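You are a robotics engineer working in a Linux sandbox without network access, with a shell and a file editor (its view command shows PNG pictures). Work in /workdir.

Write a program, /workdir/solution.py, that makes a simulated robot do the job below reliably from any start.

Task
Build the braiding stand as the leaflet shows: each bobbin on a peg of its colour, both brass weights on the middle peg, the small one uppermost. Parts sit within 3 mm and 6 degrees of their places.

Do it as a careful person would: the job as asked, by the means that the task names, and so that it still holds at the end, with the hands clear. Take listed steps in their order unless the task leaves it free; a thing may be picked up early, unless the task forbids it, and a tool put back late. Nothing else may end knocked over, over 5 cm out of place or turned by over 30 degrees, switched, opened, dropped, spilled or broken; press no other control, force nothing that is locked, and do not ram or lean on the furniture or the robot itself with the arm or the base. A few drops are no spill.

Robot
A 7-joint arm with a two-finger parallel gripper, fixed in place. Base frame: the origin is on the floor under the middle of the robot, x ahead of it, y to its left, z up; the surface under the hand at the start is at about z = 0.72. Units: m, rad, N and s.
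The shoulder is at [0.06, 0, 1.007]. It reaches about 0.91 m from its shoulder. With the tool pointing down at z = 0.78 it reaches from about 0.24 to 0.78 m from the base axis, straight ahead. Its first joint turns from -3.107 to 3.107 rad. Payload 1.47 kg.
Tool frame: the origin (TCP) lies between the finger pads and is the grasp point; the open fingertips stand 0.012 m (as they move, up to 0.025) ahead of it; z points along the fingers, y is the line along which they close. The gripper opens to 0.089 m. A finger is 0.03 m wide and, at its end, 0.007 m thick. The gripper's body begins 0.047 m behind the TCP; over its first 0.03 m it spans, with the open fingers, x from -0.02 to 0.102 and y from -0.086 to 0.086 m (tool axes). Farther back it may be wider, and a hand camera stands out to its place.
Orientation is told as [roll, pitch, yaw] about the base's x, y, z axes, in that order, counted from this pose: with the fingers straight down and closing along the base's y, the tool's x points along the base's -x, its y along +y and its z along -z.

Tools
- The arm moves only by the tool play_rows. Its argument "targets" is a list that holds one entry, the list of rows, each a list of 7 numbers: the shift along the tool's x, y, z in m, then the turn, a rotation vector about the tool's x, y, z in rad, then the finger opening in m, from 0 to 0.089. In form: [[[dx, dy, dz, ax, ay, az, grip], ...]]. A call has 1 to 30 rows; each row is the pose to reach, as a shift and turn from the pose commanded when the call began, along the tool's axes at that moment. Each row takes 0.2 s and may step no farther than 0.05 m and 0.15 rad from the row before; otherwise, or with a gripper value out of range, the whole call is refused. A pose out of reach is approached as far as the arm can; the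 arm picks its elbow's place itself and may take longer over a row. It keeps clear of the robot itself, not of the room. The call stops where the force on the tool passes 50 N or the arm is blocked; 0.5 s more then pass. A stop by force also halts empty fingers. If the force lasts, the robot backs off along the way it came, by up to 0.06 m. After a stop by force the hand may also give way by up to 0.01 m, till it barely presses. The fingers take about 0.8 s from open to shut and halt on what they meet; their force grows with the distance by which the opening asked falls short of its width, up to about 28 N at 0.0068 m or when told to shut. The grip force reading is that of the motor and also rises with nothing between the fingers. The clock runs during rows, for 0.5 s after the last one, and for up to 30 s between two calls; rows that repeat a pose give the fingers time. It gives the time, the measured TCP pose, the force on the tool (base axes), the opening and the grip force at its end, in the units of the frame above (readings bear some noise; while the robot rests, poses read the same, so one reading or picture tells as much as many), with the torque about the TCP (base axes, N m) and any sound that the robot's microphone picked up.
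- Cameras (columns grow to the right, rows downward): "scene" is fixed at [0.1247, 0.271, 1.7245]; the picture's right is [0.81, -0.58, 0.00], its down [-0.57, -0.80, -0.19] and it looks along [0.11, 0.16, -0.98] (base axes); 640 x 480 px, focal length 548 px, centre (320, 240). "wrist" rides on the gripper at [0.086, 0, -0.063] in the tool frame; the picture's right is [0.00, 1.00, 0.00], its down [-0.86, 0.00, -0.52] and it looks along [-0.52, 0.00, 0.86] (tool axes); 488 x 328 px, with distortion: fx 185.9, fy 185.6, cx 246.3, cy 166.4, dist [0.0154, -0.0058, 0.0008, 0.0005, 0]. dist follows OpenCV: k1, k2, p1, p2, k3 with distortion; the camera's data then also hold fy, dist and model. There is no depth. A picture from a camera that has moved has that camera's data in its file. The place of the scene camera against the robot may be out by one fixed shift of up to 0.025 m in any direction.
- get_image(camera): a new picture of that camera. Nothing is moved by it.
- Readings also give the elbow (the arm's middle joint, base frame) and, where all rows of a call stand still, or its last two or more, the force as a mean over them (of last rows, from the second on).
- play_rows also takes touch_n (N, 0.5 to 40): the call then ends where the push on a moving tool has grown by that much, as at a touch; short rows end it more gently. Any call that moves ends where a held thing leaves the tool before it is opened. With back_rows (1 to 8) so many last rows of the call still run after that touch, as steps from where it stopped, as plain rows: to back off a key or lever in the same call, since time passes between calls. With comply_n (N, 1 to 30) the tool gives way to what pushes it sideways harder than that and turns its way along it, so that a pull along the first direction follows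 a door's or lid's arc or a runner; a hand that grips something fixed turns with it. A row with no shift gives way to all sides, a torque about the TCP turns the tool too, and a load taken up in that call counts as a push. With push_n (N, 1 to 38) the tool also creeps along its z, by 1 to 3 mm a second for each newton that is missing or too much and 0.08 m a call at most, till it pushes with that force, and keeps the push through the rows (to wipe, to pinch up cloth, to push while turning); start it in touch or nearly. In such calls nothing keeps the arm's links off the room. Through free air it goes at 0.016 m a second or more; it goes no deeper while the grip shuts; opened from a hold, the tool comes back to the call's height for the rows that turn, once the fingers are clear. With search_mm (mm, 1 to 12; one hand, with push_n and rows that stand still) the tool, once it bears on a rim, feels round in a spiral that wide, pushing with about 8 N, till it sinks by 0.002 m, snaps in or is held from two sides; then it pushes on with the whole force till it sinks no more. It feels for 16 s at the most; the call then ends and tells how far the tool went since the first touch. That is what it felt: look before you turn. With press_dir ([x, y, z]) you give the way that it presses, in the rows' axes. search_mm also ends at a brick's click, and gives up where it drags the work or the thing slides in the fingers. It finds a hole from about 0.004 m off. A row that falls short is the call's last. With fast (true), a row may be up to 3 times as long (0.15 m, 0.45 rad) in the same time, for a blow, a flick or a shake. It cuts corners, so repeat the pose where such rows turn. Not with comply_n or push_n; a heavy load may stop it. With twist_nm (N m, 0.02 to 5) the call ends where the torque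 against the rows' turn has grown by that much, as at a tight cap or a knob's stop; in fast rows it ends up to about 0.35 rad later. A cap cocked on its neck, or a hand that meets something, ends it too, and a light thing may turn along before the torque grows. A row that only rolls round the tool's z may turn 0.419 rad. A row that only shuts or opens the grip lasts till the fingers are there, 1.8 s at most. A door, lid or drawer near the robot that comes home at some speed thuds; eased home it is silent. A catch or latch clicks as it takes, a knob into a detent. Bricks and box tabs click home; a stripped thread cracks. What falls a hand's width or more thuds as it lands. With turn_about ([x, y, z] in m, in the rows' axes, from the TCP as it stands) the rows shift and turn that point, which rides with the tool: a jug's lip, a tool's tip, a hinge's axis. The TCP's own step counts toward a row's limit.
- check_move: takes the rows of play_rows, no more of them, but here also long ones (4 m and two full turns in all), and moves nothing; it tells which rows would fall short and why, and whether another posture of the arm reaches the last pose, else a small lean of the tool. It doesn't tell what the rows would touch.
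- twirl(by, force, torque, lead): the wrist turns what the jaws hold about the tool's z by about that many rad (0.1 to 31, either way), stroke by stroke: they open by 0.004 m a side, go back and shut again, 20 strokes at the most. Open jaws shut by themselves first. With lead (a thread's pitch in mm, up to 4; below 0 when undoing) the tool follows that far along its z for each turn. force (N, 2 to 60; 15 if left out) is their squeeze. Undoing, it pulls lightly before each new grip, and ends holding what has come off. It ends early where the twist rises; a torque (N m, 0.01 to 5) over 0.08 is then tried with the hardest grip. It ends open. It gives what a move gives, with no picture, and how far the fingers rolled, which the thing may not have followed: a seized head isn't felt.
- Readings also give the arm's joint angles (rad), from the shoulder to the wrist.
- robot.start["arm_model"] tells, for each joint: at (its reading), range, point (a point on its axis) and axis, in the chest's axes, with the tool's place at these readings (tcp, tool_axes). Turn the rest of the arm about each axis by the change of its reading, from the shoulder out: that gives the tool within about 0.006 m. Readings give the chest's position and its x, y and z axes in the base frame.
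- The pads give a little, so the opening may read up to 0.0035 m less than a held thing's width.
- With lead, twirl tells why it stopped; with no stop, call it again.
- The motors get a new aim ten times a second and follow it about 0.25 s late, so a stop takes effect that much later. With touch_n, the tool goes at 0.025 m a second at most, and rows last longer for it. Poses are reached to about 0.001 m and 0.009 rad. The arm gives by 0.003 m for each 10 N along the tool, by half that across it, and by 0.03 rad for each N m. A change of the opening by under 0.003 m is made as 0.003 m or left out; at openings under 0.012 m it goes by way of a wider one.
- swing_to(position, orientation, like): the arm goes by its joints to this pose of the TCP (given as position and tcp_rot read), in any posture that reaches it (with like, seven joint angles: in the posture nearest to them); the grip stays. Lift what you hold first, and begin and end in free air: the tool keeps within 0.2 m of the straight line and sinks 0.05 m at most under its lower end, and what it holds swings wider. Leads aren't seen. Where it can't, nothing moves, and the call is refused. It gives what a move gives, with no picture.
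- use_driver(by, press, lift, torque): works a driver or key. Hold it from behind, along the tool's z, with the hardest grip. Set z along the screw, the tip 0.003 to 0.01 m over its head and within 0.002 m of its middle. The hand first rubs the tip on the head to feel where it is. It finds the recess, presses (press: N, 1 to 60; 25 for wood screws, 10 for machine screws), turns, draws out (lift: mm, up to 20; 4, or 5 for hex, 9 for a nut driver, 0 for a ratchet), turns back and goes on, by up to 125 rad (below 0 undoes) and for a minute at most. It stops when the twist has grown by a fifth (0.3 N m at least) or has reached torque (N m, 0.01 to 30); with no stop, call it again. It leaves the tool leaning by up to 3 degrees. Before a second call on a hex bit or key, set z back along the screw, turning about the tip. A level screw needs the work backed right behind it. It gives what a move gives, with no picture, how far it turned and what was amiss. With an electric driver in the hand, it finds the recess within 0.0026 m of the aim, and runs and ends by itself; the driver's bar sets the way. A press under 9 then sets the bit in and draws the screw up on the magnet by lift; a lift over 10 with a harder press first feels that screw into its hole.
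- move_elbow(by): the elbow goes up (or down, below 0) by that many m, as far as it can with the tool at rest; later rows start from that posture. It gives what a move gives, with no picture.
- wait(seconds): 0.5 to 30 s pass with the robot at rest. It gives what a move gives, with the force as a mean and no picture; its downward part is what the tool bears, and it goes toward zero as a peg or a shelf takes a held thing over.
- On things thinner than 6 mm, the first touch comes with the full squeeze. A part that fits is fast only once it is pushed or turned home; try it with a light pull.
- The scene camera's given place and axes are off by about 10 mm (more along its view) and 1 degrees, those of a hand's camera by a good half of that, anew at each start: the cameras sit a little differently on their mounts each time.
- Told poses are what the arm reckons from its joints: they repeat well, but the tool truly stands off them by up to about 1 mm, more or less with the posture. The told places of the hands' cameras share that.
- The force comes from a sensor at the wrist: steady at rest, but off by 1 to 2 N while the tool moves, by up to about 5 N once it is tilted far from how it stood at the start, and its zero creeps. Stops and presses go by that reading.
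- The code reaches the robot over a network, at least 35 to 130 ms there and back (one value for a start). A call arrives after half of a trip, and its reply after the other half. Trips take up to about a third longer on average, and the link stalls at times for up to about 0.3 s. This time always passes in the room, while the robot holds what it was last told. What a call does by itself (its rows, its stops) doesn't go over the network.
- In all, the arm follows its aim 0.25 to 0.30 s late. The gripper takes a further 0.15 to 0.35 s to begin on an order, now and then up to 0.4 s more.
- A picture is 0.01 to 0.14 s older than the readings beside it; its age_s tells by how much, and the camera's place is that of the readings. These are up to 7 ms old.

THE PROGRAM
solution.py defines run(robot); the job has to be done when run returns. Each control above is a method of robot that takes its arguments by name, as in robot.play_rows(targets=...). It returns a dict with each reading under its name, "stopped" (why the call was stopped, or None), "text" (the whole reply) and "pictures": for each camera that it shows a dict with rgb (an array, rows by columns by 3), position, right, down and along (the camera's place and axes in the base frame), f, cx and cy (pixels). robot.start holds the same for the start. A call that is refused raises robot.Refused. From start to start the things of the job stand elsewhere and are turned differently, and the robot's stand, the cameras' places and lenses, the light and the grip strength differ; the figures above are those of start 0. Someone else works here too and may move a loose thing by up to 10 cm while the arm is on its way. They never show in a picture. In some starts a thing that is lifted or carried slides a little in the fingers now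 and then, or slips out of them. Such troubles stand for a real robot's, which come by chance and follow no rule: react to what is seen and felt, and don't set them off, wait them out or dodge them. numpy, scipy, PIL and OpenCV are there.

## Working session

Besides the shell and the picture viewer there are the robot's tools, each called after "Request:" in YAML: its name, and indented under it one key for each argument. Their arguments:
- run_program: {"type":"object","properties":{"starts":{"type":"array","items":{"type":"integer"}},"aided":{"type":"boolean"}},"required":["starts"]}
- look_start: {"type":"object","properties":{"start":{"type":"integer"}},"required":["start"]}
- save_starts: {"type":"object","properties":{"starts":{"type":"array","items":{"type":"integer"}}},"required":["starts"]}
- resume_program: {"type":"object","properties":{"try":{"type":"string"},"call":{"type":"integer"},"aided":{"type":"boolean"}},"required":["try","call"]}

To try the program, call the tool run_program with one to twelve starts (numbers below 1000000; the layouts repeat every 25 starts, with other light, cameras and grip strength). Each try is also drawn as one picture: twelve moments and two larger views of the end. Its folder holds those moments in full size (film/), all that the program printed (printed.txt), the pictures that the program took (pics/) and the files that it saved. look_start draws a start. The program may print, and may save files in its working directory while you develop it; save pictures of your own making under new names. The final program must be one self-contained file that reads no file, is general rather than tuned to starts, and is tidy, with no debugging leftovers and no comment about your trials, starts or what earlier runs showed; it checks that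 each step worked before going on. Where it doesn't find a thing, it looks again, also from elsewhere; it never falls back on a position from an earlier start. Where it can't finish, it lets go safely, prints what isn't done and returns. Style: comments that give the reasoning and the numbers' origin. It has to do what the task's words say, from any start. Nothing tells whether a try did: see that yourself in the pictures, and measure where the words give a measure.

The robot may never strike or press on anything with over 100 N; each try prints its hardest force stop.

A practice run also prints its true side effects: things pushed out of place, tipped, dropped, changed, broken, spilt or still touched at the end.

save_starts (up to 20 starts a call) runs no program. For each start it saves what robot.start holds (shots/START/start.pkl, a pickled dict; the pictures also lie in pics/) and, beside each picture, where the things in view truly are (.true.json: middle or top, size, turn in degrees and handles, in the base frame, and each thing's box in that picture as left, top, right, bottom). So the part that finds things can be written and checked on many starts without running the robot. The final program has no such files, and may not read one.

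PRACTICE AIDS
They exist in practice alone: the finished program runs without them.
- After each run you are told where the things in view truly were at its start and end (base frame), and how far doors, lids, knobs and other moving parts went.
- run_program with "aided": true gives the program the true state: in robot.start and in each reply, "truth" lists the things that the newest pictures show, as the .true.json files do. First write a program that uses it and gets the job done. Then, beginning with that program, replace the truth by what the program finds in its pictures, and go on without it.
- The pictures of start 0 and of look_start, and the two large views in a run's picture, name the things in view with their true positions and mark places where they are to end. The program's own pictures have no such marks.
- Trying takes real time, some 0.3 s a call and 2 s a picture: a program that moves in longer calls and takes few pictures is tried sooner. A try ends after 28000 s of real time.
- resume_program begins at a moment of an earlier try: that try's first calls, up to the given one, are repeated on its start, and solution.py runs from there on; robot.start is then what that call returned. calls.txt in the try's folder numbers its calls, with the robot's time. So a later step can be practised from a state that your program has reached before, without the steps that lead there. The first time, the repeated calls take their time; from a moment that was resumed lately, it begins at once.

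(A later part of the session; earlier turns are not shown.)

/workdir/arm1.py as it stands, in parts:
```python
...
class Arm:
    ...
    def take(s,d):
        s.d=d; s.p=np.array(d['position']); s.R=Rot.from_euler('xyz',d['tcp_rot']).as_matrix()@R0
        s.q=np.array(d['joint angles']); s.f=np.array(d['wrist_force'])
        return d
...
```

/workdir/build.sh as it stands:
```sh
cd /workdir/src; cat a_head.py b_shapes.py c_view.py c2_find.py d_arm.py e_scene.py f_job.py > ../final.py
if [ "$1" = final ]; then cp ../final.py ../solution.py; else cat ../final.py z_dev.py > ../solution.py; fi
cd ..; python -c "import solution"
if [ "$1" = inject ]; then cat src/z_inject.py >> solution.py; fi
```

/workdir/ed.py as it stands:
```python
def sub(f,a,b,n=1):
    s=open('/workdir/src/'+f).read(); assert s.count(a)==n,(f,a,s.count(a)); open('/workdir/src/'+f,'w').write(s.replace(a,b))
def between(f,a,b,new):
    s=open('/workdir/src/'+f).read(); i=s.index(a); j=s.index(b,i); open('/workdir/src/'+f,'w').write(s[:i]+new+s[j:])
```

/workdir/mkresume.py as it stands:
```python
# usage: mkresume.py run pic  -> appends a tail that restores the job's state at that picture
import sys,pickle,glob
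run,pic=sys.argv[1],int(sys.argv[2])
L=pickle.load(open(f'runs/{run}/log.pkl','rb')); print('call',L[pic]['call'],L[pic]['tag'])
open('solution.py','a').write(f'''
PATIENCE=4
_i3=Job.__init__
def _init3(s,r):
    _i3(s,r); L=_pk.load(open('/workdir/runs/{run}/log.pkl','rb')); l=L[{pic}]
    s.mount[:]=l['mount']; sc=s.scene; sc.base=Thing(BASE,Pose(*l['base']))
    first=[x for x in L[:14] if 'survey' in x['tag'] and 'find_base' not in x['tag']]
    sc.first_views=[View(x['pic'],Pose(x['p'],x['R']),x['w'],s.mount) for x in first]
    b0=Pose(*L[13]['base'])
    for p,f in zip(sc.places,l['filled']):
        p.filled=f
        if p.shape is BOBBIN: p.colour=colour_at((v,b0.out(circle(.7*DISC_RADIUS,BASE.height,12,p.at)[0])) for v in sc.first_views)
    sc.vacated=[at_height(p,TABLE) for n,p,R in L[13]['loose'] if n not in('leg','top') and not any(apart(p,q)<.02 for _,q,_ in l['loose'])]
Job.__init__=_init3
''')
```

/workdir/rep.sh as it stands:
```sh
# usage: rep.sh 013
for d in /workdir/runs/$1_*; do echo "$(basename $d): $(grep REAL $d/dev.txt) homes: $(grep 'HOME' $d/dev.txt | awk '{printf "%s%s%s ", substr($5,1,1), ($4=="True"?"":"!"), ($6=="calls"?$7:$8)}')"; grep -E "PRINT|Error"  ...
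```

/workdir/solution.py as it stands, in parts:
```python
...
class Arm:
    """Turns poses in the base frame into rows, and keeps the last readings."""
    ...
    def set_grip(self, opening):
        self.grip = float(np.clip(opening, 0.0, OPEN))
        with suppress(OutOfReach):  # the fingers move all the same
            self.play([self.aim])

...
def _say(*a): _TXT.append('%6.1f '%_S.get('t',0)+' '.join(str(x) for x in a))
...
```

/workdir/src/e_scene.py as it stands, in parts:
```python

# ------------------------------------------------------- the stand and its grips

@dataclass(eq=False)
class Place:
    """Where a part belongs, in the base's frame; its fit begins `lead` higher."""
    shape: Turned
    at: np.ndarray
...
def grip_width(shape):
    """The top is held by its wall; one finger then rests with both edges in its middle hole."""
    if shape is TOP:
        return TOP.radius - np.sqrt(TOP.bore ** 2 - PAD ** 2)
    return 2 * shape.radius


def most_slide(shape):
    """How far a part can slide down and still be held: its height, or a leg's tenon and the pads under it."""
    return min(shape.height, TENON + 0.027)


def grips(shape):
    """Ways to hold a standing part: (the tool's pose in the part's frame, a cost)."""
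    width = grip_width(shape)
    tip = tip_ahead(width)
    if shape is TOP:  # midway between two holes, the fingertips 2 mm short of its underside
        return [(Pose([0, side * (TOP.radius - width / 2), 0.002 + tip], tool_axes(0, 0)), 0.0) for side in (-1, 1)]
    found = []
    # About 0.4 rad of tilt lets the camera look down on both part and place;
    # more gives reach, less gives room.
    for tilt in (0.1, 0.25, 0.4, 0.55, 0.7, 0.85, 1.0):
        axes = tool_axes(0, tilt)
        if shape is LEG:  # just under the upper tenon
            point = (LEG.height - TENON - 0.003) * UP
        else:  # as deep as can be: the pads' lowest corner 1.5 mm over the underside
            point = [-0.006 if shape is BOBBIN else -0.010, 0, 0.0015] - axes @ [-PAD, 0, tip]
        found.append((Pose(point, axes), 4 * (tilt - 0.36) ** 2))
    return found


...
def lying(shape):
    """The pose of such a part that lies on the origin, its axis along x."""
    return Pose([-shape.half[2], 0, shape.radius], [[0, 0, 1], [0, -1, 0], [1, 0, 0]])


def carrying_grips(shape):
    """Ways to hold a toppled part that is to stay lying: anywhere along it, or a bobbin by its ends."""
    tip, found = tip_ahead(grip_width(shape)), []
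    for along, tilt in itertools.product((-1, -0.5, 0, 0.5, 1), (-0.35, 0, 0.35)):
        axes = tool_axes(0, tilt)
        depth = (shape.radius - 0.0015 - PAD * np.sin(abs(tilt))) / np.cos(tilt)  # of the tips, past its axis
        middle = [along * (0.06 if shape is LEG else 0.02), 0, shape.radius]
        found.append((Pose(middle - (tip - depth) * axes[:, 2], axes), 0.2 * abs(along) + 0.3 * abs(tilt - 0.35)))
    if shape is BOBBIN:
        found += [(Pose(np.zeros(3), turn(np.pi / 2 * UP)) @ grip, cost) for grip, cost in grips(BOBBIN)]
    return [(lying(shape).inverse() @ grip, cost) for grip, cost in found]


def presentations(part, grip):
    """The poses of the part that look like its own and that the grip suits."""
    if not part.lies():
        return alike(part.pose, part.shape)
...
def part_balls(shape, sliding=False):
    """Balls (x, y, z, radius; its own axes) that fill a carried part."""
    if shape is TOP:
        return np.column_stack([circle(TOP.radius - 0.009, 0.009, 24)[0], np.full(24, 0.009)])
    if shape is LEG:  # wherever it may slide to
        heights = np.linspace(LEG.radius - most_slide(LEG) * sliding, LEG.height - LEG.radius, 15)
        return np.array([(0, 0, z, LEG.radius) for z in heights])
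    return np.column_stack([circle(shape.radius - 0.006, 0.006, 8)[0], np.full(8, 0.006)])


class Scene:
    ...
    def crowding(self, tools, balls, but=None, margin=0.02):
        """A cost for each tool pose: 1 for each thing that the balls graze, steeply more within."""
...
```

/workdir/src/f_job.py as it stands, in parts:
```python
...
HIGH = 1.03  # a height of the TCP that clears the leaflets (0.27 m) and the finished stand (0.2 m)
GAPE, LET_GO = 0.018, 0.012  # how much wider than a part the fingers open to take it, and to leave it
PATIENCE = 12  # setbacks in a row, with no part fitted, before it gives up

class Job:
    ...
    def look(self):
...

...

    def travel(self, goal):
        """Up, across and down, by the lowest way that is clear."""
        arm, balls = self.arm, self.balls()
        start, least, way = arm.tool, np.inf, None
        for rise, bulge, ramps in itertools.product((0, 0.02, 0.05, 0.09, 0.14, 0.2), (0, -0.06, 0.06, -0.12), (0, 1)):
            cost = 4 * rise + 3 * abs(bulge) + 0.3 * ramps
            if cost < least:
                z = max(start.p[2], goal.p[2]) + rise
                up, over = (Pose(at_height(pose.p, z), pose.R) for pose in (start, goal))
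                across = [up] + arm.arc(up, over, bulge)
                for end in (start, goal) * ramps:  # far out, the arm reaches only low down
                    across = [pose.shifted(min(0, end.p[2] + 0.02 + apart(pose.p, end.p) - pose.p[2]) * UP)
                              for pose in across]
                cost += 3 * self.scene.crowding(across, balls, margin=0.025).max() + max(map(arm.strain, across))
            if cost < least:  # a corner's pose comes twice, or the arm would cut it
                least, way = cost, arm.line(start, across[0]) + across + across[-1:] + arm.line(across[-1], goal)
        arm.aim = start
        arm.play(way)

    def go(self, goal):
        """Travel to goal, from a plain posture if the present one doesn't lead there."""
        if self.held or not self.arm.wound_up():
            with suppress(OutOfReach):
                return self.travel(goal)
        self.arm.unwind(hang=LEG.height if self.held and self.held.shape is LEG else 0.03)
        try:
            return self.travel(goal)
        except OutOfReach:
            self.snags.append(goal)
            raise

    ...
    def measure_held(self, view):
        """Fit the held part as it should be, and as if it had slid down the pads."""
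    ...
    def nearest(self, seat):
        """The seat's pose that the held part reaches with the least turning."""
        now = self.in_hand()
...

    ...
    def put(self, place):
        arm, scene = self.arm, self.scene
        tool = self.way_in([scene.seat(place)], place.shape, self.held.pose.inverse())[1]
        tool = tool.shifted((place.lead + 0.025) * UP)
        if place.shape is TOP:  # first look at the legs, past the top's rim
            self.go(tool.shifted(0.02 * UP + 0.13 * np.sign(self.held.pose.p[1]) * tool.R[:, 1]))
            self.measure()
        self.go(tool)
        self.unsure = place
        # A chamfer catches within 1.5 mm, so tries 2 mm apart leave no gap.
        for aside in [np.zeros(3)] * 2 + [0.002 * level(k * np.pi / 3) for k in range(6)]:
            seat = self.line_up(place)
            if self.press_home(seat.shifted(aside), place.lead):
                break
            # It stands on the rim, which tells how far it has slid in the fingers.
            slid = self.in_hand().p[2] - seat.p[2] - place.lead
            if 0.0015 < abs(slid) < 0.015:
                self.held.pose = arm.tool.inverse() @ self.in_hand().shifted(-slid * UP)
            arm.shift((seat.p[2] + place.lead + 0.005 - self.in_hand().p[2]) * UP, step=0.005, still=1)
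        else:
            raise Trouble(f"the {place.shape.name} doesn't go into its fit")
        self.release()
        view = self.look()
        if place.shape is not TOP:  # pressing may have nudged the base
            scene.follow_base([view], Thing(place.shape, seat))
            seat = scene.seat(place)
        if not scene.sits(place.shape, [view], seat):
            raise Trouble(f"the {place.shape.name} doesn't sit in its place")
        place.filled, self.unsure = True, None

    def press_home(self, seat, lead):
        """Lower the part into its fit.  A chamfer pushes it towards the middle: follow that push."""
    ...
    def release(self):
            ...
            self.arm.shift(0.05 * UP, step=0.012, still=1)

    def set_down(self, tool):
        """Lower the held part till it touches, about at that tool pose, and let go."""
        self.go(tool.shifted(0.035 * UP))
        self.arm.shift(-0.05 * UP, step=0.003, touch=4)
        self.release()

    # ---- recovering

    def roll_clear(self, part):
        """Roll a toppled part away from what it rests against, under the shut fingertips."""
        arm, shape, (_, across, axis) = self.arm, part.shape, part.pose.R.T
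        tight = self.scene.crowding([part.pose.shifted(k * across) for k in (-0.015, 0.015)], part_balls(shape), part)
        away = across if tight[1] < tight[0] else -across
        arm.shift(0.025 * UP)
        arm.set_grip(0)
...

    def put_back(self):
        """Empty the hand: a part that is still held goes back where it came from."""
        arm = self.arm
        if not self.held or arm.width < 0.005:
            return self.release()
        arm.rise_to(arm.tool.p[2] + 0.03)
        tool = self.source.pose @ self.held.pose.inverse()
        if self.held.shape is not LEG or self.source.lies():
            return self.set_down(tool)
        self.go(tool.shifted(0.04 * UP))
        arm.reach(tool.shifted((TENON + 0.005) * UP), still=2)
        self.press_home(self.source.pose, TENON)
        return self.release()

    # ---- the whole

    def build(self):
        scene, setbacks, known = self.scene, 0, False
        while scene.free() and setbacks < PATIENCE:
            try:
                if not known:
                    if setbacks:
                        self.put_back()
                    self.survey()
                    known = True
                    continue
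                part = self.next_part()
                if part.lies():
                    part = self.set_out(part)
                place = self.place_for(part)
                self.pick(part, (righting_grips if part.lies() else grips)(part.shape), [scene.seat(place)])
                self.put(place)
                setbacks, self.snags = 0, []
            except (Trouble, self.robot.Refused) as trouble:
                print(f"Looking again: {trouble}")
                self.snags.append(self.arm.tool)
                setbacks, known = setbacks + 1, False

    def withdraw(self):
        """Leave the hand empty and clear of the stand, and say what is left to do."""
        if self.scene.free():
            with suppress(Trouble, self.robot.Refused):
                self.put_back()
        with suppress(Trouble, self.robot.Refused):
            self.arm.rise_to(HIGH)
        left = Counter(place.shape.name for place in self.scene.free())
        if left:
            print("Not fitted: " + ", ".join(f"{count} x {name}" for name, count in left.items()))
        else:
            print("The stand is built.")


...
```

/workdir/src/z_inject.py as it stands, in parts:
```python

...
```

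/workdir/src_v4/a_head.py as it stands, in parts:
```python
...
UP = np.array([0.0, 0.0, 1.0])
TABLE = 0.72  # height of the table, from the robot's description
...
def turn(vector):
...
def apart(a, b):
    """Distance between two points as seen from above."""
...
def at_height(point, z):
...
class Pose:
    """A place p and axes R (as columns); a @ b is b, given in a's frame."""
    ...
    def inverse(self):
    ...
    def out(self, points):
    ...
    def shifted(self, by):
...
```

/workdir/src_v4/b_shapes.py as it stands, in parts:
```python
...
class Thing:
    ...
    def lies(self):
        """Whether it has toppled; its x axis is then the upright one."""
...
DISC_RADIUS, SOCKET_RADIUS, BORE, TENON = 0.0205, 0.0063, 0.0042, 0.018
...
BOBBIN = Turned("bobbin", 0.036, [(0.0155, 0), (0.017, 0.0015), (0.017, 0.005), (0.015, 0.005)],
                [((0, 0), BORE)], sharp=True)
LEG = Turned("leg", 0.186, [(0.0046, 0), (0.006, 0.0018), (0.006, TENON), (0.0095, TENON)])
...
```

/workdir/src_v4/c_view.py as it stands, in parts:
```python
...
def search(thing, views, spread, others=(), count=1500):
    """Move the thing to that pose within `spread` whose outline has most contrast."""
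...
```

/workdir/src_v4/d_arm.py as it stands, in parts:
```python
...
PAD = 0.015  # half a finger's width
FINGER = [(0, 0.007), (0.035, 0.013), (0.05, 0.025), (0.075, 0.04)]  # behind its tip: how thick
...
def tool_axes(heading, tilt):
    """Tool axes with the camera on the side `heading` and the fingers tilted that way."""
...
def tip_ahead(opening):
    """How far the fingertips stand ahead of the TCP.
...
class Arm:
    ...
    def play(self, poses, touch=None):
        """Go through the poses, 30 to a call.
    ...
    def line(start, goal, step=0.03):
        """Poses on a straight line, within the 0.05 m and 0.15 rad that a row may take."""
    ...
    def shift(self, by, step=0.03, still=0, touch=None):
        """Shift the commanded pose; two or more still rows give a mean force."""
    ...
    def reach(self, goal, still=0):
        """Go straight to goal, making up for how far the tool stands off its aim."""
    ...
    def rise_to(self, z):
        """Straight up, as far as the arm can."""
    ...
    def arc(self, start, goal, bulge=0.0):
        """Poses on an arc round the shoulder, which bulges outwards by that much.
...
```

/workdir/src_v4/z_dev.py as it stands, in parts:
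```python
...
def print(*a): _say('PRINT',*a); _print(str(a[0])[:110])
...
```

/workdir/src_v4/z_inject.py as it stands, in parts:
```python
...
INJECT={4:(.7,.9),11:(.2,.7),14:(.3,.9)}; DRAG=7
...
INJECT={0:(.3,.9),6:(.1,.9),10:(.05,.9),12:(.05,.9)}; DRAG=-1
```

```bash
cd /workdir && cat > e1.py <<'E'
from ed import *
between('f_job.py','    def travel(self, goal):','    def go(self','''    def travel(self, goal):
        """Up, across and down, by the lowest way that is clear."""
        arm, balls = self.arm, self.balls()
        start, least, way = arm.tool, np.inf, None
        far = max(start.p, goal.p, key=arm.radius)
        for rise, bulge, ramp in itertools.product((0, 0.02, 0.05, 0.09, 0.14, 0.2), (0, -0.06, 0.06, -0.12), (0, 1)):
            cost = 4 * rise + 3 * abs(bulge) + 0.3 * ramp
            if cost < least:
                z = max(start.p[2], goal.p[2]) + rise
                up, over = (Pose(at_height(pose.p, z), pose.R) for pose in (start, goal))
                across = [up] + arm.arc(up, over, bulge)
                if ramp:  # far out, the arm reaches only low down: slope to there at 45 degrees
                    across = [pose.shifted(min(0, far[2] + 0.02 + apart(pose.p, far) - z) * UP) for pose in across]
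                cost += 3 * self.scene.crowding(across, balls, margin=0.025).max() + max(map(arm.strain, across))
            if cost < least:  # a corner's pose comes twice, or the arm would cut it
                least, way = cost, arm.line(start, across[0]) + across + across[-1:] + arm.line(across[-1], goal)
        arm.aim = start
        arm.play(way)

''')
sub('e_scene.py','''    """Balls (x, y, z, radius; its own axes) that fill a carried part."""''','''    """Balls (x, y, z, radius; its own axes) that fill a part, and the room that a `sliding` leg may take."""''')
sub('e_scene.py','''    if shape is LEG:  # wherever it may slide to
''','''    if shape is LEG:
''')
# hover heights
sub('f_job.py','''        tool = tool.shifted((place.lead + 0.025) * UP)
''','''        tool = tool.shifted((place.lead + most_slide(place.shape) + 0.007) * UP)
''')
# E: rolled carrying grips
between('e_scene.py','def carrying_grips(shape):','    if shape is BOBBIN:\n        found +=','''def carrying_grips(shape):
    """Ways to hold a toppled part that is to stay lying: anywhere along it, or a bobbin by its ends.

    For reach, the hand may tilt along the part or roll round it; the lowest
    corner of the open fingers is 1.5 mm over the table.
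    """
    tip, found = tip_ahead(grip_width(shape)), []
    leans = ((0.35, 0), (0, 0), (-0.35, 0), (0, 0.2), (0, -0.2))
    for along, (tilt, roll) in itertools.product((-1, -0.5, 0, 0.5, 1), leans):
        axes = tool_axes(0, tilt) @ turn([roll, 0, 0])
        corner = abs(axes[2, :2]) @ [PAD, shape.radius + GAPE / 2 + FINGER[0][1]]
        depth = (shape.radius - 0.0015 - corner) / -axes[2, 2]  # of the tips, past its axis
        middle = [along * (0.06 if shape is LEG else 0.02), 0, shape.radius]
        cost = 0.2 * abs(along) + 0.3 * abs(tilt - 0.35) + abs(roll)
        found.append((Pose(middle - (tip - depth) * axes[:, 2], axes), cost))
''')
sub('f_job.py','''GAPE, LET_GO = 0.018, 0.012  # how much wider than a part the fingers open to take it, and to leave it
''','')
sub('e_scene.py','''# ------------------------------------------------------- the stand and its grips

''','''# ------------------------------------------------------- the stand and its grips

GAPE, LET_GO = 0.018, 0.012  # how much wider than a part the fingers open to take it, and to leave it


''')
# D: put_back
between('f_job.py','    def set_down(self, tool):','    # ---- recovering','''    def set_down(self, tool):
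        """Lower the held part till it touches, about at that tool pose, and let go."""
        height = most_slide(self.held.shape) + 0.01
        self.go(tool.shifted(height * UP))
        self.arm.shift(-(height + 0.015) * UP, step=0.003, touch=4)
        self.release()

''')
between('f_job.py','    def put_back(self):','    # ---- the whole','''    def put_back(self):
        """Take the held part back to where it came from; a leg goes into its hole in the block."""
        arm = self.arm
        arm.rise_to(arm.tool.p[2] + 0.03)
        if self.held.shape is not LEG or self.source.lies():
            return self.set_down(self.source.pose @ self.held.pose.inverse())
        self.go((self.source.pose @ self.held.pose.inverse()).shifted((TENON + most_slide(LEG) + 0.01) * UP))
        self.measure_held(self.look())
        seat = self.nearest(self.source.pose)
        arm.reach(seat.shifted((TENON + 0.005) * UP) @ self.held.pose.inverse(), still=2)
        self.press_home(seat, TENON)
        return self.release()

    def empty_hand(self):
        """A part that is still held goes back, or else straight down till it touches something."""
        arm = self.arm
        if self.held and arm.width > 0.005:
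            with suppress(Trouble, self.robot.Refused):
                return self.put_back()
        if self.held and arm.width > 0.005:
            with suppress(Trouble):
                arm.shift((TABLE + 0.02 - arm.tool.p[2]) * UP, step=0.004, touch=4)
        return self.release()

''')
sub('f_job.py','''                    if setbacks:
                        self.put_back()
''','''                    if setbacks:
                        self.empty_hand()
''')
sub('f_job.py','''            with suppress(Trouble, self.robot.Refused):
                self.put_back()
        with suppress''','''            with suppress(Trouble, self.robot.Refused):
                self.empty_hand()
        with suppress''')
E
python e1.py; sh build.sh; python - <<'E'
from dev import *
for sh in (LEG,BOBBIN):
    for g,c in carrying_grips(sh)[:5]:
        t=lying(sh)@g; w=grip_width(sh)+GAPE
        cs=t.out([[x,y*(w/2+.007),tip_ahead(w)] for x in(-PAD,PAD) for y in(-1,1)])
        print(sh.name,np.round(t.p*1e3,1),np.round(t.R[:,2],2),round(c,2),np.round(cs[:,2]*1e3,1))
E
```

```text
leg [-67.5   0.   30.1] [ 0.34  0.   -0.94] 0.2 [ 2.3  2.3 12.6 12.6]
leg [-60.    0.   26.5] [ 0.  0. -1.] 0.3 [2.3 2.3 2.3 2.3]
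leg [-52.5   0.   30.1] [-0.34  0.   -0.94] 0.41 [12.6 12.6  2.3  2.3]
leg [-60.   -4.4  31.1] [ 0.    0.2  -0.98] 0.51 [12.4  2.3 12.4  2.3]
leg [-60.    4.4  31.1] [ 0.   -0.2  -0.98] 0.51 [ 2.3 12.4  2.3 12.4]
bobbin [-24.6   0.   29.6] [ 0.34  0.   -0.94] 0.2 [ 3.5  3.5 13.8 13.8]
bobbin [-20.    0.   25.9] [ 0.  0. -1.] 0.3 [3.6 3.6 3.6 3.6]
bobbin [-15.4   0.   29.6] [-0.34  0.   -0.94] 0.41 [13.8 13.8  3.5  3.5]
bobbin [-20.  -3.  32.] [ 0.    0.2  -0.98] 0.51 [16.7  3.6 16.7  3.6]
bobbin [-20.   3.  32.] [ 0.   -0.2  -0.98] 0.51 [ 3.6 16.7  3.6 16.7]
```

```bash
cd /workdir && cat > src/z_slide.py <<'E'

# ---- dev slide injection
PATIENCE=6
_rng=np.random.default_rng(); _done=set(); _shift=Arm.shift
SL={1:(.003,.007),3:(.006,.016),6:(.016,.028),10:(.036,.043),11:(.024,.034),12:(.008,.022),14:(.004,.009)}
def _shift2(s,by,*a,**k):
    j=_S['job']; n=sum(p.filled for p in j.scene.places)
    if j.held and np.allclose(by,.045*UP) and n in SL and n not in _done:
        _done.add(n); d=_rng.uniform(*SL[n]); _say('PRINT INJECT slide',j.held.shape.name,round(d*1e3))
        s.set_grip(s.width+.008); _shift(s,d*UP,step=.012); s.set_grip(0); by=by-d*UP
    return _shift(s,by,*a,**k)
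Arm.shift=_shift2
E
cat >> build.sh <<'E'
if [ "$1" = slide ]; then cat src/z_slide.py >> solution.py; fi
E
sh build.sh slide
```

```text
(no output)
```

Request:
run_program:
  starts: [67,68,74,81,82,83]
  aided: true

```text
start 67: the program ran to its end; ended at 996 s after 480 calls; force stops 0; side effects: none; picture: runs/025_start67/film.png
truly, at the start (base frame, m): braiding stand base middle [0.356, 0.409, 0.747], turned -66.0 degrees; large counterweight middle [0.187, 0.274, 0.726], turned 127.0 degrees; small counterweight middle [0.168, 0.345, 0.726], turned 92.0 degrees; red braiding bobbin middle [0.747, 0.332, 0.738], turned 145.0 degrees; red braiding bobbin middle [0.378, 0.148, 0.738], turned -58.0 degrees; yellow braiding bobbin middle [0.256, 0.225, 0.738], turned -84.0 degrees; yellow braiding bobbin middle [0.562, 0.314, 0.738], turned 119.0 degrees; blue braiding bobbin middle [0.499, 0.253, 0.738], turned 77.0 degrees; blue braiding bobbin middle [0.471, 0.164, 0.738], turned 90.0 degrees; green braiding bobbin middle [0.682, 0.299, 0.738], turned -92.0 degrees; green braiding bobbin middle [0.505, 0.057, 0.738], turned -107.0 degrees; braiding stand leg middle [0.195, 0.649, 0.821], turned -55.0 degrees; braiding stand leg middle [0.244, 0.683, 0.821], turned -55.0 degrees; braiding stand leg middle [0.233, 0.593, 0.821], turned -55.0 degrees; braiding stand leg middle [0.283, 0.628, 0.821], turned -55.0 degrees; braiding stand top middle [0.081, 0.519, 0.739], turned -58.0 degrees
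truly, at the end (base frame, m): braiding stand base middle [0.356, 0.409, 0.747], turned -66.0 degrees; large counterweight middle [0.356, 0.409, 0.75], turned -150.0 degrees; small counterweight middle [0.356, 0.409, 0.763], turned 98.0 degrees; red braiding bobbin middle [0.273, 0.405, 0.762], turned -145.0 degrees; red braiding bobbin middle [0.296, 0.35, 0.762], turned 0.0 degrees; yellow braiding bobbin middle [0.415, 0.35, 0.762], turned -41.0 degrees; yellow braiding bobbin middle [0.36, 0.325, 0.762], turned 63.0 degrees; blue braiding bobbin middle [0.415, 0.468, 0.762], turned 105.0 degrees; blue braiding bobbin middle [0.439, 0.413, 0.762], turned 113.0 degrees; green braiding bobbin middle [0.297, 0.468, 0.762], turned -28.0 degrees; green braiding bobbin middle [0.352, 0.492, 0.762], turned -125.0 degrees; braiding stand leg middle [0.411, 0.387, 0.819], turned -81.0 degrees; braiding stand leg middle [0.3, 0.43, 0.819], turned -41.0 degrees; braiding stand leg middle [0.378, 0.464, 0.819], turned 33.0 degrees; braiding stand leg middle [0.335, 0.353, 0.819], turned -70.0 degrees; braiding stand top middle [0.356, 0.408, 0.903], turned -156.0 degrees
Looking again: the bobbin is not where it was
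Looking again: stopped in row 15: the held thing left the tool
Looking again: stopped in row 4: the held thing left the tool
Looking again: stopped in row 5: the held thing left the tool
Looking again: no leg is in sight
Looking again: stopped in row 4: the held thing left the tool
The stand is built.

start 68: the program ran to its end; ended at 547 s after 324 calls; force stops 0; side effects: none; picture: runs/025_start68/film.png
truly, at the start (base frame, m): braiding stand base middle [0.428, 0.393, 0.747], turned -45.0 degrees; large counterweight middle [0.558, 0.478, 0.726], turned 26.0 degrees; small counterweight middle [0.326, 0.218, 0.726], turned 154.0 degrees; red braiding bobbin middle [0.509, 0.125, 0.738], turned -138.0 degrees; red braiding bobbin middle [0.726, 0.311, 0.738], turned -64.0 degrees; yellow braiding bobbin middle [0.442, 0.185, 0.738], turned 167.0 degrees; yellow braiding bobbin middle [0.491, 0.023, 0.738], turned 163.0 degrees; blue braiding bobbin middle [0.365, 0.175, 0.738], turned 120.0 degrees; blue braiding bobbin middle [0.642, 0.26, 0.738], turned 156.0 degrees; green braiding bobbin middle [0.544, 0.074, 0.738], turned 73.0 degrees; green braiding bobbin middle [0.7, 0.197, 0.738], turned -171.0 degrees; braiding stand leg middle [0.245, 0.637, 0.821], turned -53.0 degrees; braiding stand leg middle [0.293, 0.673, 0.821], turned -53.0 degrees; braiding stand leg middle [0.287, 0.583, 0.821], turned -53.0 degrees; braiding stand leg middle [0.334, 0.619, 0.821], turned -53.0 degrees; braiding stand top middle [0.155, 0.497, 0.739], turned -82.0 degrees
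truly, at the end (base frame, m): braiding stand base middle [0.428, 0.393, 0.747], turned -45.0 degrees; red braiding bobbin middle [0.394, 0.316, 0.762], turned 129.0 degrees; red braiding bobbin middle [0.351, 0.359, 0.762], turned -89.0 degrees; yellow braiding bobbin middle [0.462, 0.317, 0.762], turned -148.0 degrees; blue braiding bobbin middle [0.504, 0.426, 0.762], turned 135.0 degrees; blue braiding bobbin middle [0.461, 0.469, 0.762], turned 141.0 degrees; green braiding bobbin middle [0.394, 0.469, 0.762], turned 177.0 degrees; green braiding bobbin middle [0.352, 0.427, 0.762], turned -72.0 degrees; braiding stand leg middle [0.368, 0.393, 0.819], turned -77.0 degrees; braiding stand leg middle [0.428, 0.452, 0.819], turned -78.0 degrees; braiding stand leg middle [0.427, 0.333, 0.819], turned -77.0 degrees; braiding stand leg middle [0.487, 0.393, 0.819], turned -77.0 degrees; braiding stand top middle [0.427, 0.393, 0.903], turned -135.0 degrees; rest block middle [0.23, 0.492, 0.727], turned -14.0 degrees; leg block middle [0.29, 0.628, 0.733], turned -53.0 degrees; leaflet middle [0.615, 0.643, 0.853], turned -50.0 degrees
Looking again: stopped in row 3: the held thing left the tool
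The stand is built.

start 74: the program ran to its end; ended at 481 s after 303 calls; force stops 0; side effects: none; picture: runs/025_start74/film.png
truly, at the start (base frame, m): braiding stand base middle [0.433, 0.47, 0.747], turned -48.0 degrees; large counterweight middle [0.357, 0.262, 0.726], turned -94.0 degrees; small counterweight middle [0.433, 0.197, 0.726], turned 87.0 degrees; red braiding bobbin middle [0.601, 0.332, 0.738], turned -154.0 degrees; red braiding bobbin middle [0.255, 0.36, 0.738], turned 73.0 degrees; yellow braiding bobbin middle [0.54, 0.299, 0.738], turned 141.0 degrees; yellow braiding bobbin middle [0.535, 0.21, 0.738], turned 85.0 degrees; blue braiding bobbin middle [0.621, 0.246, 0.738], turned 25.0 degrees; blue braiding bobbin middle [0.766, 0.493, 0.738], turned 54.0 degrees; green braiding bobbin middle [0.59, 0.155, 0.738], turned -96.0 degrees; green braiding bobbin middle [0.481, 0.242, 0.738], turned 142.0 degrees; braiding stand leg middle [0.273, 0.667, 0.821], turned -33.0 degrees; braiding stand leg middle [0.306, 0.718, 0.821], turned -33.0 degrees; braiding stand leg middle [0.33, 0.63, 0.821], turned -33.0 degrees; braiding stand leg middle [0.363, 0.68, 0.821], turned -33.0 degrees; braiding stand top middle [0.189, 0.547, 0.743], turned 46.0 degrees
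truly, at the end (base frame, m): braiding stand base middle [0.433, 0.47, 0.747], turned -48.0 degrees; large counterweight middle [0.434, 0.47, 0.75], turned -12.0 degrees; small counterweight middle [0.434, 0.47, 0.763], turned 45.0 degrees; red braiding bobbin middle [0.356, 0.44, 0.762], turned 178.0 degrees; red braiding bobbin middle [0.396, 0.395, 0.762], turned 25.0 degrees; yellow braiding bobbin middle [0.508, 0.432, 0.762], turned -158.0 degrees; yellow braiding bobbin middle [0.463, 0.392, 0.762], turned 117.0 degrees; blue braiding bobbin middle [0.512, 0.5, 0.762], turned 126.0 degrees; blue braiding bobbin middle [0.471, 0.544, 0.762], turned 166.0 degrees; green braiding bobbin middle [0.404, 0.548, 0.762], turned -34.0 degrees; green braiding bobbin middle [0.36, 0.508, 0.762], turned -156.0 degrees; braiding stand leg middle [0.374, 0.473, 0.819], turned -62.0 degrees; braiding stand leg middle [0.437, 0.529, 0.819], turned -61.0 degrees; braiding stand leg middle [0.43, 0.411, 0.819], turned -61.0 degrees; braiding stand leg middle [0.493, 0.467, 0.819], turned -62.0 degrees; braiding stand top middle [0.433, 0.47, 0.903], turned -48.0 degrees
The stand is built.

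start 81: the program ran to its end; ended at 521 s after 315 calls; force stops 0; side effects: none; picture: runs/025_start81/film.png
truly, at the start (base frame, m): braiding stand base middle [0.419, 0.435, 0.747], turned -133.0 degrees; large counterweight middle [0.413, 0.155, 0.726], turned 146.0 degrees; small counterweight middle [0.251, 0.375, 0.726], turned -122.0 degrees; red braiding bobbin middle [0.63, 0.228, 0.738], turned 166.0 degrees; red braiding bobbin middle [0.5, 0.162, 0.738], turned 81.0 degrees; yellow braiding bobbin middle [0.566, 0.255, 0.738], turned -132.0 degrees; yellow braiding bobbin middle [0.387, 0.244, 0.738], turned -67.0 degrees; blue braiding bobbin middle [0.517, 0.307, 0.738], turned 34.0 degrees; blue braiding bobbin middle [0.686, 0.158, 0.738], turned -131.0 degrees; green braiding bobbin middle [0.604, 0.409, 0.738], turned 115.0 degrees; green braiding bobbin middle [0.449, 0.102, 0.738], turned -155.0 degrees; braiding stand leg middle [0.27, 0.624, 0.821], turned -40.0 degrees; braiding stand leg middle [0.308, 0.67, 0.821], turned -40.0 degrees; braiding stand leg middle [0.322, 0.581, 0.821], turned -40.0 degrees; braiding stand leg middle [0.36, 0.627, 0.821], turned -40.0 degrees; braiding stand top middle [0.138, 0.504, 0.741], turned -165.0 degrees
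truly, at the end (base frame, m): braiding stand base middle [0.419, 0.435, 0.747], turned -133.0 degrees; red braiding bobbin middle [0.382, 0.511, 0.762], turned -157.0 degrees; red braiding bobbin middle [0.341, 0.467, 0.762], turned 87.0 degrees; yellow braiding bobbin middle [0.343, 0.399, 0.762], turned 175.0 degrees; yellow braiding bobbin middle [0.387, 0.358, 0.762], turned 169.0 degrees; blue braiding bobbin middle [0.455, 0.36, 0.762], turned 30.0 degrees; blue braiding bobbin middle [0.496, 0.403, 0.762], turned -68.0 degrees; green braiding bobbin middle [0.45, 0.513, 0.762], turned 162.0 degrees; green braiding bobbin middle [0.495, 0.471, 0.762], turned -118.0 degrees; braiding stand leg middle [0.36, 0.433, 0.819], turned -54.0 degrees; braiding stand leg middle [0.417, 0.495, 0.819], turned -63.0 degrees; braiding stand leg middle [0.421, 0.376, 0.819], turned -63.0 degrees; braiding stand leg middle [0.478, 0.437, 0.819], turned -63.0 degrees; braiding stand top middle [0.419, 0.435, 0.903], turned 137.0 degrees; leg block middle [0.315, 0.626, 0.733], turned -40.0 degrees; rest block middle [0.183, 0.471, 0.727], turned -46.0 degrees
The stand is built.

start 82: the program ran to its end; ended at 492 s after 311 calls; force stops 0; side effects: none; picture: runs/025_start82/film.png
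truly, at the start (base frame, m): braiding stand base middle [0.513, 0.191, 0.747], turned -87.0 degrees; large counterweight middle [0.336, 0.279, 0.726], turned -24.0 degrees; small counterweight middle [0.466, 0.044, 0.726], turned 9.0 degrees; red braiding bobbin middle [0.33, -0.06, 0.738], turned 137.0 degrees; red braiding bobbin middle [0.568, -0.169, 0.738], turned -80.0 degrees; yellow braiding bobbin middle [0.466, -0.077, 0.738], turned 13.0 degrees; yellow braiding bobbin middle [0.762, -0.072, 0.738], turned 157.0 degrees; blue braiding bobbin middle [0.346, 0.067, 0.738], turned 163.0 degrees; blue braiding bobbin middle [0.627, 0.007, 0.738], turned -155.0 degrees; green braiding bobbin middle [0.379, -0.167, 0.738], turned -15.0 degrees; green braiding bobbin middle [0.67, 0.199, 0.738], turned 110.0 degrees; braiding stand leg middle [0.538, 0.413, 0.821], turned -73.0 degrees; braiding stand leg middle [0.595, 0.431, 0.821], turned -73.0 degrees; braiding stand leg middle [0.558, 0.349, 0.821], turned -73.0 degrees; braiding stand leg middle [0.615, 0.366, 0.821], turned -73.0 degrees; braiding stand top middle [0.332, 0.464, 0.74], turned -167.0 degrees
truly, at the end (base frame, m): braiding stand base middle [0.513, 0.191, 0.747], turned -87.0 degrees; red braiding bobbin middle [0.436, 0.158, 0.762], turned -31.0 degrees; red braiding bobbin middle [0.433, 0.217, 0.762], turned 54.0 degrees; yellow braiding bobbin middle [0.486, 0.111, 0.762], turned 139.0 degrees; blue braiding bobbin middle [0.593, 0.164, 0.762], turned 156.0 degrees; blue braiding bobbin middle [0.589, 0.224, 0.762], turned -142.0 degrees; green braiding bobbin middle [0.54, 0.27, 0.762], turned 77.0 degrees; green braiding bobbin middle [0.479, 0.268, 0.762], turned -178.0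 degrees; braiding stand leg middle [0.469, 0.231, 0.819], turned -110.0 degrees; braiding stand leg middle [0.553, 0.235, 0.819], turned -110.0 degrees; braiding stand leg middle [0.473, 0.147, 0.819], turned -90.0 degrees; braiding stand leg middle [0.557, 0.151, 0.819], turned -99.0 degrees; braiding stand top middle [0.513, 0.191, 0.903], turned -177.0 degrees; leg block middle [0.576, 0.39, 0.733], turned -73.0 degrees; rest block middle [0.377, 0.421, 0.727], turned -87.0 degrees; leaflet middle [0.826, 0.298, 0.853], turned -85.0 degrees
The stand is built.

start 83: the program ran to its end; ended at 730 s after 393 calls; force stops 0; side effects: none; picture: runs/025_start83/film.png
truly, at the start (base frame, m): braiding stand base middle [0.377, 0.361, 0.747], turned -45.0 degrees; large counterweight middle [0.222, 0.285, 0.726], turned -75.0 degrees; small counterweight middle [0.434, 0.095, 0.726], turned -39.0 degrees; red braiding bobbin middle [0.49, 0.16, 0.738], turned 43.0 degrees; red braiding bobbin middle [0.286, 0.21, 0.738], turned -95.0 degrees; yellow braiding bobbin middle [0.635, 0.273, 0.738], turned -113.0 degrees; yellow braiding bobbin middle [0.486, 0.462, 0.738], turned 7.0 degrees; blue braiding bobbin middle [0.366, 0.146, 0.738], turned 143.0 degrees; blue braiding bobbin middle [0.474, 0.256, 0.738], turned 167.0 degrees; green braiding bobbin middle [0.569, 0.228, 0.738], turned 170.0 degrees; green braiding bobbin middle [0.529, 0.303, 0.738], turned 90.0 degrees; braiding stand leg middle [0.197, 0.64, 0.821], turned -52.0 degrees; braiding stand leg middle [0.244, 0.677, 0.821], turned -52.0 degrees; braiding stand leg middle [0.239, 0.587, 0.821], turned -52.0 degrees; braiding stand leg middle [0.286, 0.624, 0.821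], turned -52.0 degrees; braiding stand top middle [0.1, 0.464, 0.741], turned 145.0 degrees
truly, at the end (base frame, m): braiding stand base middle [0.377, 0.361, 0.747], turned -45.0 degrees; red braiding bobbin middle [0.301, 0.327, 0.762], turned -173.0 degrees; red braiding bobbin middle [0.343, 0.285, 0.762], turned 130.0 degrees; yellow braiding bobbin middle [0.411, 0.285, 0.762], turned -129.0 degrees; blue braiding bobbin middle [0.453, 0.394, 0.762], turned 178.0 degrees; blue braiding bobbin middle [0.411, 0.437, 0.762], turned -167.0 degrees; green braiding bobbin middle [0.343, 0.437, 0.762], turned -145.0 degrees; green braiding bobbin middle [0.301, 0.395, 0.762], turned 138.0 degrees; braiding stand leg middle [0.317, 0.361, 0.819], turned -83.0 degrees; braiding stand leg middle [0.377, 0.42, 0.819], turned -77.0 degrees; braiding stand leg middle [0.377, 0.301, 0.819], turned -76.0 degrees; braiding stand leg middle [0.436, 0.361, 0.819], turned -77.0 degrees; braiding stand top middle [0.377, 0.361, 0.903], turned 135.0 degrees; rest block middle [0.124, 0.409, 0.727], turned -47.0 degrees; leaflet middle [0.561, 0.632, 0.853], turned -51.0 degrees; leg block middle [0.242, 0.632, 0.733], turned -52.0 degrees
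Looking again: stopped in row 3: the held thing left the tool
Looking again: stopped in row 6: the held thing left the tool
Looking again: stopped in row 8: the held thing left the tool
The stand is built.
```

```bash
cd /workdir && sh rep.sh 025 | cut -c1-160; grep -h "true held" runs/025*/dev.txt | python3 -c "
import sys,re
for l in sys.stdin:
    m=re.search(r'\[(.*), (.*), (.*)\] tilt (\d+) (.*)',l); x,y,z,t=map(float,m.groups()[:4])
    if abs(z)>3 or 178>t>2: print(m.group(5).split()[-1],x,y,z,int(t),end=' | ')
"
```

```text
025_start67:  995.6 REAL 1186 CPU 168 homes: l1 s3 b1 b5 b1 b1 b1 b1 b2 b1 l4 l1 l2 l3 t1 
  99.8 PRINT INJECT slide small weight 3
 161.2 PRINT INJECT slide bobbin 8
 215.0 PRINT Looking again: the bobbin is not where it was
 300.6 PRINT INJECT slide bobbin 26
 308.9 PRINT Looking again: stopped in row 15: the held thing left the tool
 437.9 PRINT Looking again: stopped in row 4: the held thing left the tool
 549.5 PRINT INJECT slide leg 42
 555.9 PRINT Looking again: stopped in row 5: the held thing left the tool
 723.0 PRINT INJECT slide leg 33
 751.7 PRINT INJECT slide leg 21
 771.1 PRINT Looking again: no leg is in sight
 837.4 PRINT Looking again: stopped in row 4: the held thing left the tool
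 971.2 PRINT INJECT slide top 5
 995.6 PRINT The stand is built.
025_start68:  547.3 REAL 704 CPU 44 homes: l2 s4 b1 b1 b1 b1 b2 b1 b1 b1 l1 l2 l2 l3 t1 
  93.8 PRINT INJECT slide small weight 6
  99.7 PRINT Looking again: stopped in row 3: the held thing left the tool
 224.1 PRINT INJECT slide bobbin 6
 306.1 PRINT INJECT slide bobbin 27
 408.3 PRINT INJECT slide leg 42
 436.0 PRINT INJECT slide leg 31
 464.9 PRINT INJECT slide leg 12
 523.5 PRINT INJECT slide top 8
 547.3 PRINT The stand is built.
025_start74:  480.7 REAL 637 CPU 29 homes: l1 s4 b1 b4 b1 b1 b1 b3 b4 b4 l2 l1 l1 l1 t2 
  97.8 PRINT INJECT slide small weight 3
 156.7 PRINT INJECT slide bobbin 9
 238.0 PRINT INJECT slide bobbin 17
 348.9 PRINT INJECT slide leg 36
 377.7 PRINT INJECT slide leg 30
 404.2 PRINT INJECT slide leg 19
 456.1 PRINT INJECT slide top 5
 480.7 PRINT The stand is built.
025_start81:  520.9 REAL 653 CPU 28 homes: l7 s2 b1 b4 b4 b1 b2 b1 b7 b1 l2 l2 l2 l2 t1 
 115.9 PRINT INJECT slide small weight 7
 169.2 PRINT INJECT slide bobbin 7
 257.1 PRINT INJECT slide bobbin 24
 378.6 PRINT INJECT slide leg 38
 408.4 PRINT INJECT slide leg 25
 437.4 PRINT INJECT slide leg 8
 495.3 PRINT INJECT slide top 8
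 520.9 PRINT The stand is built.
025_start82:  492.4 REAL 684 CPU 27 homes: l2 s1 b5 b3 b2 b7 b2 b1 b1 b4 l1 l3 l2 l1 t2 
  94.6 PRINT INJECT slide small weight 4
 152.0 PRINT INJECT slide bobbin 7
 240.7 PRINT INJECT slide bobbin 22
 353.4 PRINT INJECT slide leg 39
 385.3 PRINT INJECT slide leg 28
 413.6 PRINT INJECT slide leg 18
 466.5 PRINT INJECT slide top 5
 492.4 PRINT The stand is built.
025_start83:  730.0 REAL 878 CPU 66 homes: l1 s6 b1 b2 b3 b1 b1 b1 b1 b1 l3 l1 l2 l2 t3 
  99.1 PRINT INJECT slide small weight 7
 104.0 PRINT Looking again: stopped in row 3: the held thing left the tool
 227.6 PRINT INJECT slide bobbin 10
 319.9 PRINT INJECT slide bobbin 25
 326.4 PRINT Looking again: stopped in row 6: the held thing left the tool
 391.9 PRINT Looking again: stopped in row 8: the held thing left the tool
 573.8 PRINT INJECT slide leg 39
 612.8 PRINT INJECT slide leg 27
 643.2 PRINT INJECT slide leg 15
 701.5 PRINT INJECT slide top 8
 730.0 PRINT The stand is built.
counterweight 0.9 0.8 -3.6 0 | bobbin -0.7 2.1 -7.8 0 | leg 0.2 0.8 -33.9 0 | leg 0.4 0.3 -21.3 1 | leg -0.0 -0.3 4.2 0 | leg 0.3 0.2 3.3 1 | top -2.3 0.5 -6.7 1 | bobbin 0.1 -0.0 -6.4 0 | bobbin 0.1 -1.3 -27.6 0 | leg -0.0 0.5 -41.3 0 | leg 0.7 -0.1 -32.8 1 | leg -0.9 -0.8 -12.3 0 | leg 1.2 0.2 -45.3 1 | top -1.2 -2.6 -11.3 1 | bobbin 0.6 0.7 -9.1 0 | bobbin 1.4 1.4 -17.2 0 | leg 0.7 1.8 -35.5 1 | leg 2.1 2.7 -30.7 0 | leg 1.5 2.2 4.9 1 | leg 0.9 0.5 -19.9 0 | top 0.7 0.2 -6.7 0 | counterweight 0.6 -0.0 -7.1 1 | bobbin 0.2 -1.2 -31.3 1 | bobbin 0.6 -0.2 -23.6 0 | leg 0.7 -1.2 -38.9 0 | leg 1.5 -0.9 -24.4 1 | leg 0.8 -1.3 -27.7 1 | top 0.5 -1.5 -11.5 1 | counterweight 0.5 0.3 -4.7 0 | bobbin 0.2 0.8 -7.3 1 | bobbin 0.6 0.6 -22.7 1 | leg 0.6 0.6 -39.9 0 | leg -0.3 -0.2 -27.8 0 | leg -0.2 0.3 -3.1 0 | leg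 0.5 0.5 -18.3 0 | top -1.5 -0.5 -5.1 0 | bobbin 1.3 1.2 -9.5 1 | leg 0.6 0.9 -39.8 0 | leg 1.2 1.1 -27.1 0 | leg 0.7 1.6 -15.8 0 | top 0.0 0.0 -8.9 1 | 
```

```bash
cd /workdir && grep -n "left the tool" -A14 runs/024_start68/dev.txt | cut -c1-140 | head -24; grep -n "no leg is in sight" -B3 -A3 runs/025_start67/dev.txt | cut -c1-140;  grep STOCK runs/025_start67/dev.txt | tail -8 | cut -c1-200
```

```text
436: 379.9 #221 16 travel<put [435.5, 496.3, 989.0] F [0.2, -0.9, -0.3] w 0.0 q [1.9, 0.5, -1.2, 1.8, 0.7, 0.8, -0.5] STOP stopped in row 9:
437: 379.9 PRINT Looking again: stopped in row 9: the held thing left the tool
438- 381.1 #222 1 set_grip<release<put_back [435.4, 496.4, 988.9] F [-0.2, -0.6, -0.3] w 12.0 q6 0.82  
439- 383.0 #223 6 shift<release<put_back [435.9, 495.9, 1039.1] F [0.0, -0.5, -0.4] w 12.0 q6 0.93  
440- 388.8 #224 20 travel<view_from<survey [498.6, 98.1, 1029.1] F [-0.2, -0.5, -0.1] w 88.8 q [2.5, 0.7, -2.4, 2.5, 0.8, 0.7, -0.6]  
441- 388.8 #225 PIC 67 look<view_from<survey
442- 389.6 #226 1 shift<rise_to<unwind [498.6, 98.4, 1029.3] F [-0.3, -0.5, -0.1] w 88.8 q6 0.73  
443- 390.8 #227 3 reach<unwind<view_from [499.5, 97.6, 1110.6] F [0.0, -0.5, -0.4] w 88.8 q6 0.96  
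444- 394.6 #228 swing_to unwind<view_from<survey [499.0, 98.6, 1110.1] F [0.1, -0.6, 0.0] w 88.8 q [0.2, -0.5, -0.0, 2.3, -0.0, 0.8, 0.0]  
445- 398.3 #229 15 travel<view_from<survey [367.4, 328.2, 1029.6] F [-0.3, -0.7, -0.1] w 88.8 q [0.6, -0.5, 0.2, 2.5, 0.2, 0.6, -0.1]  
446- 398.3 #230 PIC 68 look<view_from<survey
447- 401.7 #231 14 travel<view_from<survey [127.5, 445.1, 1032.0] F [-0.1, -0.8, 0.1] w 88.8 q [1.0, -0.5, 0.4, 2.5, 0.4, 0.6, -0.3]  
448- 401.7 #232 PIC 69 look<view_from<survey
449- 404.4 #233 10 travel<view_from<survey [232.3, 554.3, 1029.5] F [-0.3, -0.3, 0.1] w 88.8 q [0.8, -0.0, 0.5, 2.1, 0.0, 0.5, -0.0]  
450- 404.4 #234 PIC 70 look<view_from<survey
451- 407.6 #235 13 travel<view_from<survey [456.2, 422.8, 1030.4] F [-0.1, -0.8, -0.2] w 88.8 q [0.5, -0.0, 0.3, 2.1, 0.0, 0.5, -0.0]  
893- 771.1 #381 PIC 124 look<put
894- 771.1      fit base follow_base 0.95 moved [-0.3, 0.0, 0.0] turn [0.0, 0.0, 0.0]
895- 771.1      fit leg sits 0.82 moved [-0.2, -0.4, 0.0] turn [0.0, 0.0, 0.0]
896: 771.1 PRINT Looking again: no leg is in sight
897- 772.5 #382 1 set_grip<release<empty_hand [301.8, 430.6, 959.2] F [2.0, 0.9, -0.0] w 42.9 q6 0.63  
898- 774.3 #383 6 shift<release<empty_hand [302.1, 430.2, 1009.4] F [1.8, 0.8, 0.0] w 42.9 q6 0.78  
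899- 778.1 #384 16 travel<view_from<survey [483.4, 152.6, 1029.1] F [2.0, 0.1, -0.2] w 88.9 q [0.3, -0.5, 0.1, 2.5, 0.1, 0.6, -0.1]  
 251.9 STOCK [('top', 0.08, 0.52), ('leg', 0.233, 0.594), ('leg', 0.282, 0.628), ('leg', 0.194, 0.65), ('leg', 0.244, 0.684), ('bob', 0.519, 0.193), ('bob', 0.255, 0.225), ('bob', 0.47, 0.164), ('bob'
 346.0 STOCK [('top', 0.08, 0.52), ('leg', 0.233, 0.594), ('leg', 0.282, 0.628), ('leg', 0.194, 0.65), ('leg', 0.244, 0.684), ('bob', 0.47, 0.164), ('bob', 0.377, 0.147), ('bob', 0.487, 0.289), ('bob'
 475.9 STOCK [('top', 0.08, 0.52), ('leg', 0.233, 0.594), ('leg', 0.282, 0.628), ('leg', 0.194, 0.65), ('leg', 0.244, 0.684), ('bob', 0.255, 0.225), ('bob', 0.375, 0.142)]
 595.8 STOCK [('top', 0.08, 0.52), ('leg', 0.283, 0.628), ('leg', 0.194, 0.65), ('leg', 0.244, 0.684)]
 623.8 STOCK [('top', 0.08, 0.52), ('leg', 0.283, 0.628), ('leg', 0.194, 0.65), ('leg', 0.244, 0.684)]
 659.4 STOCK [('top', 0.08, 0.52), ('leg', 0.282, 0.628), ('leg', 0.194, 0.65), ('leg', 0.244, 0.684)]
 808.4 STOCK [('top', 0.08, 0.52), ('legL', 0.272, 0.688, 0.754)]
 876.9 STOCK [('top', 0.08, 0.52), ('legL', 0.262, 0.684, 0.756)]
```

```bash
cd /workdir && sh build.sh && python mkresume.py 024_start68 67
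```

```text
call 225 look<view_from<survey
```

Request:
resume_program:
  try: "024_start68"
  call: 223
  aided: true

```text
start 68: the program ran to its end; ended at 575 s after 102 calls; force stops 0; side effects: none; picture: runs/026_start68/film.png
truly, at the start (base frame, m): braiding stand base middle [0.428, 0.393, 0.747], turned -45.0 degrees; large counterweight middle [0.558, 0.478, 0.726], turned 26.0 degrees; small counterweight middle [0.326, 0.218, 0.726], turned 154.0 degrees; red braiding bobbin middle [0.509, 0.125, 0.738], turned -138.0 degrees; red braiding bobbin middle [0.726, 0.311, 0.738], turned -64.0 degrees; yellow braiding bobbin middle [0.442, 0.185, 0.738], turned 167.0 degrees; yellow braiding bobbin middle [0.491, 0.023, 0.738], turned 163.0 degrees; blue braiding bobbin middle [0.365, 0.175, 0.738], turned 120.0 degrees; blue braiding bobbin middle [0.642, 0.26, 0.738], turned 156.0 degrees; green braiding bobbin middle [0.544, 0.074, 0.738], turned 73.0 degrees; green braiding bobbin middle [0.7, 0.197, 0.738], turned -171.0 degrees; braiding stand leg middle [0.245, 0.637, 0.821], turned -53.0 degrees; braiding stand leg middle [0.293, 0.673, 0.821], turned -53.0 degrees; braiding stand leg middle [0.287, 0.583, 0.821], turned -53.0 degrees; braiding stand leg middle [0.334, 0.619, 0.821], turned -53.0 degrees; braiding stand top middle [0.155, 0.497, 0.739], turned -82.0 degrees
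truly, at the end (base frame, m): braiding stand base middle [0.428, 0.393, 0.747], turned -45.0 degrees; red braiding bobbin middle [0.394, 0.316, 0.762], turned 128.0 degrees; red braiding bobbin middle [0.351, 0.359, 0.762], turned -89.0 degrees; yellow braiding bobbin middle [0.461, 0.317, 0.762], turned -148.0 degrees; blue braiding bobbin middle [0.504, 0.427, 0.762], turned 145.0 degrees; blue braiding bobbin middle [0.461, 0.469, 0.762], turned 141.0 degrees; green braiding bobbin middle [0.394, 0.469, 0.762], turned 177.0 degrees; green braiding bobbin middle [0.351, 0.427, 0.762], turned -71.0 degrees; braiding stand leg middle [0.487, 0.393, 0.819], turned -77.0 degrees; braiding stand leg middle [0.368, 0.393, 0.819], turned -79.0 degrees; braiding stand leg middle [0.428, 0.333, 0.819], turned -78.0 degrees; braiding stand leg middle [0.428, 0.452, 0.819], turned -1.0 degrees; braiding stand top middle [0.428, 0.393, 0.903], turned -135.0 degrees; rest block middle [0.231, 0.492, 0.727], turned -14.0 degrees; leg block middle [0.29, 0.628, 0.733], turned -53.0 degrees; leaflet middle [0.616, 0.643, 0.853], turned -50.0 degrees
The stand is built.
```

```bash
cd /workdir && sed -i 's/^INJECT={0:(.3,.9),6:.*/INJECT={2:(.1,.9),9:(.1,.9),10:(.05,.9),13:(.05,.9),14:(.1,.9)}; DRAG=-1/' src/z_inject.py && tail -3 src/z_inject.py && sh build.sh inject
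```

```text
INJECT={4:(.7,.9),11:(.2,.7),14:(.3,.9)}; DRAG=7
PATIENCE=7
INJECT={2:(.1,.9),9:(.1,.9),10:(.05,.9),13:(.05,.9),14:(.1,.9)}; DRAG=-1
```

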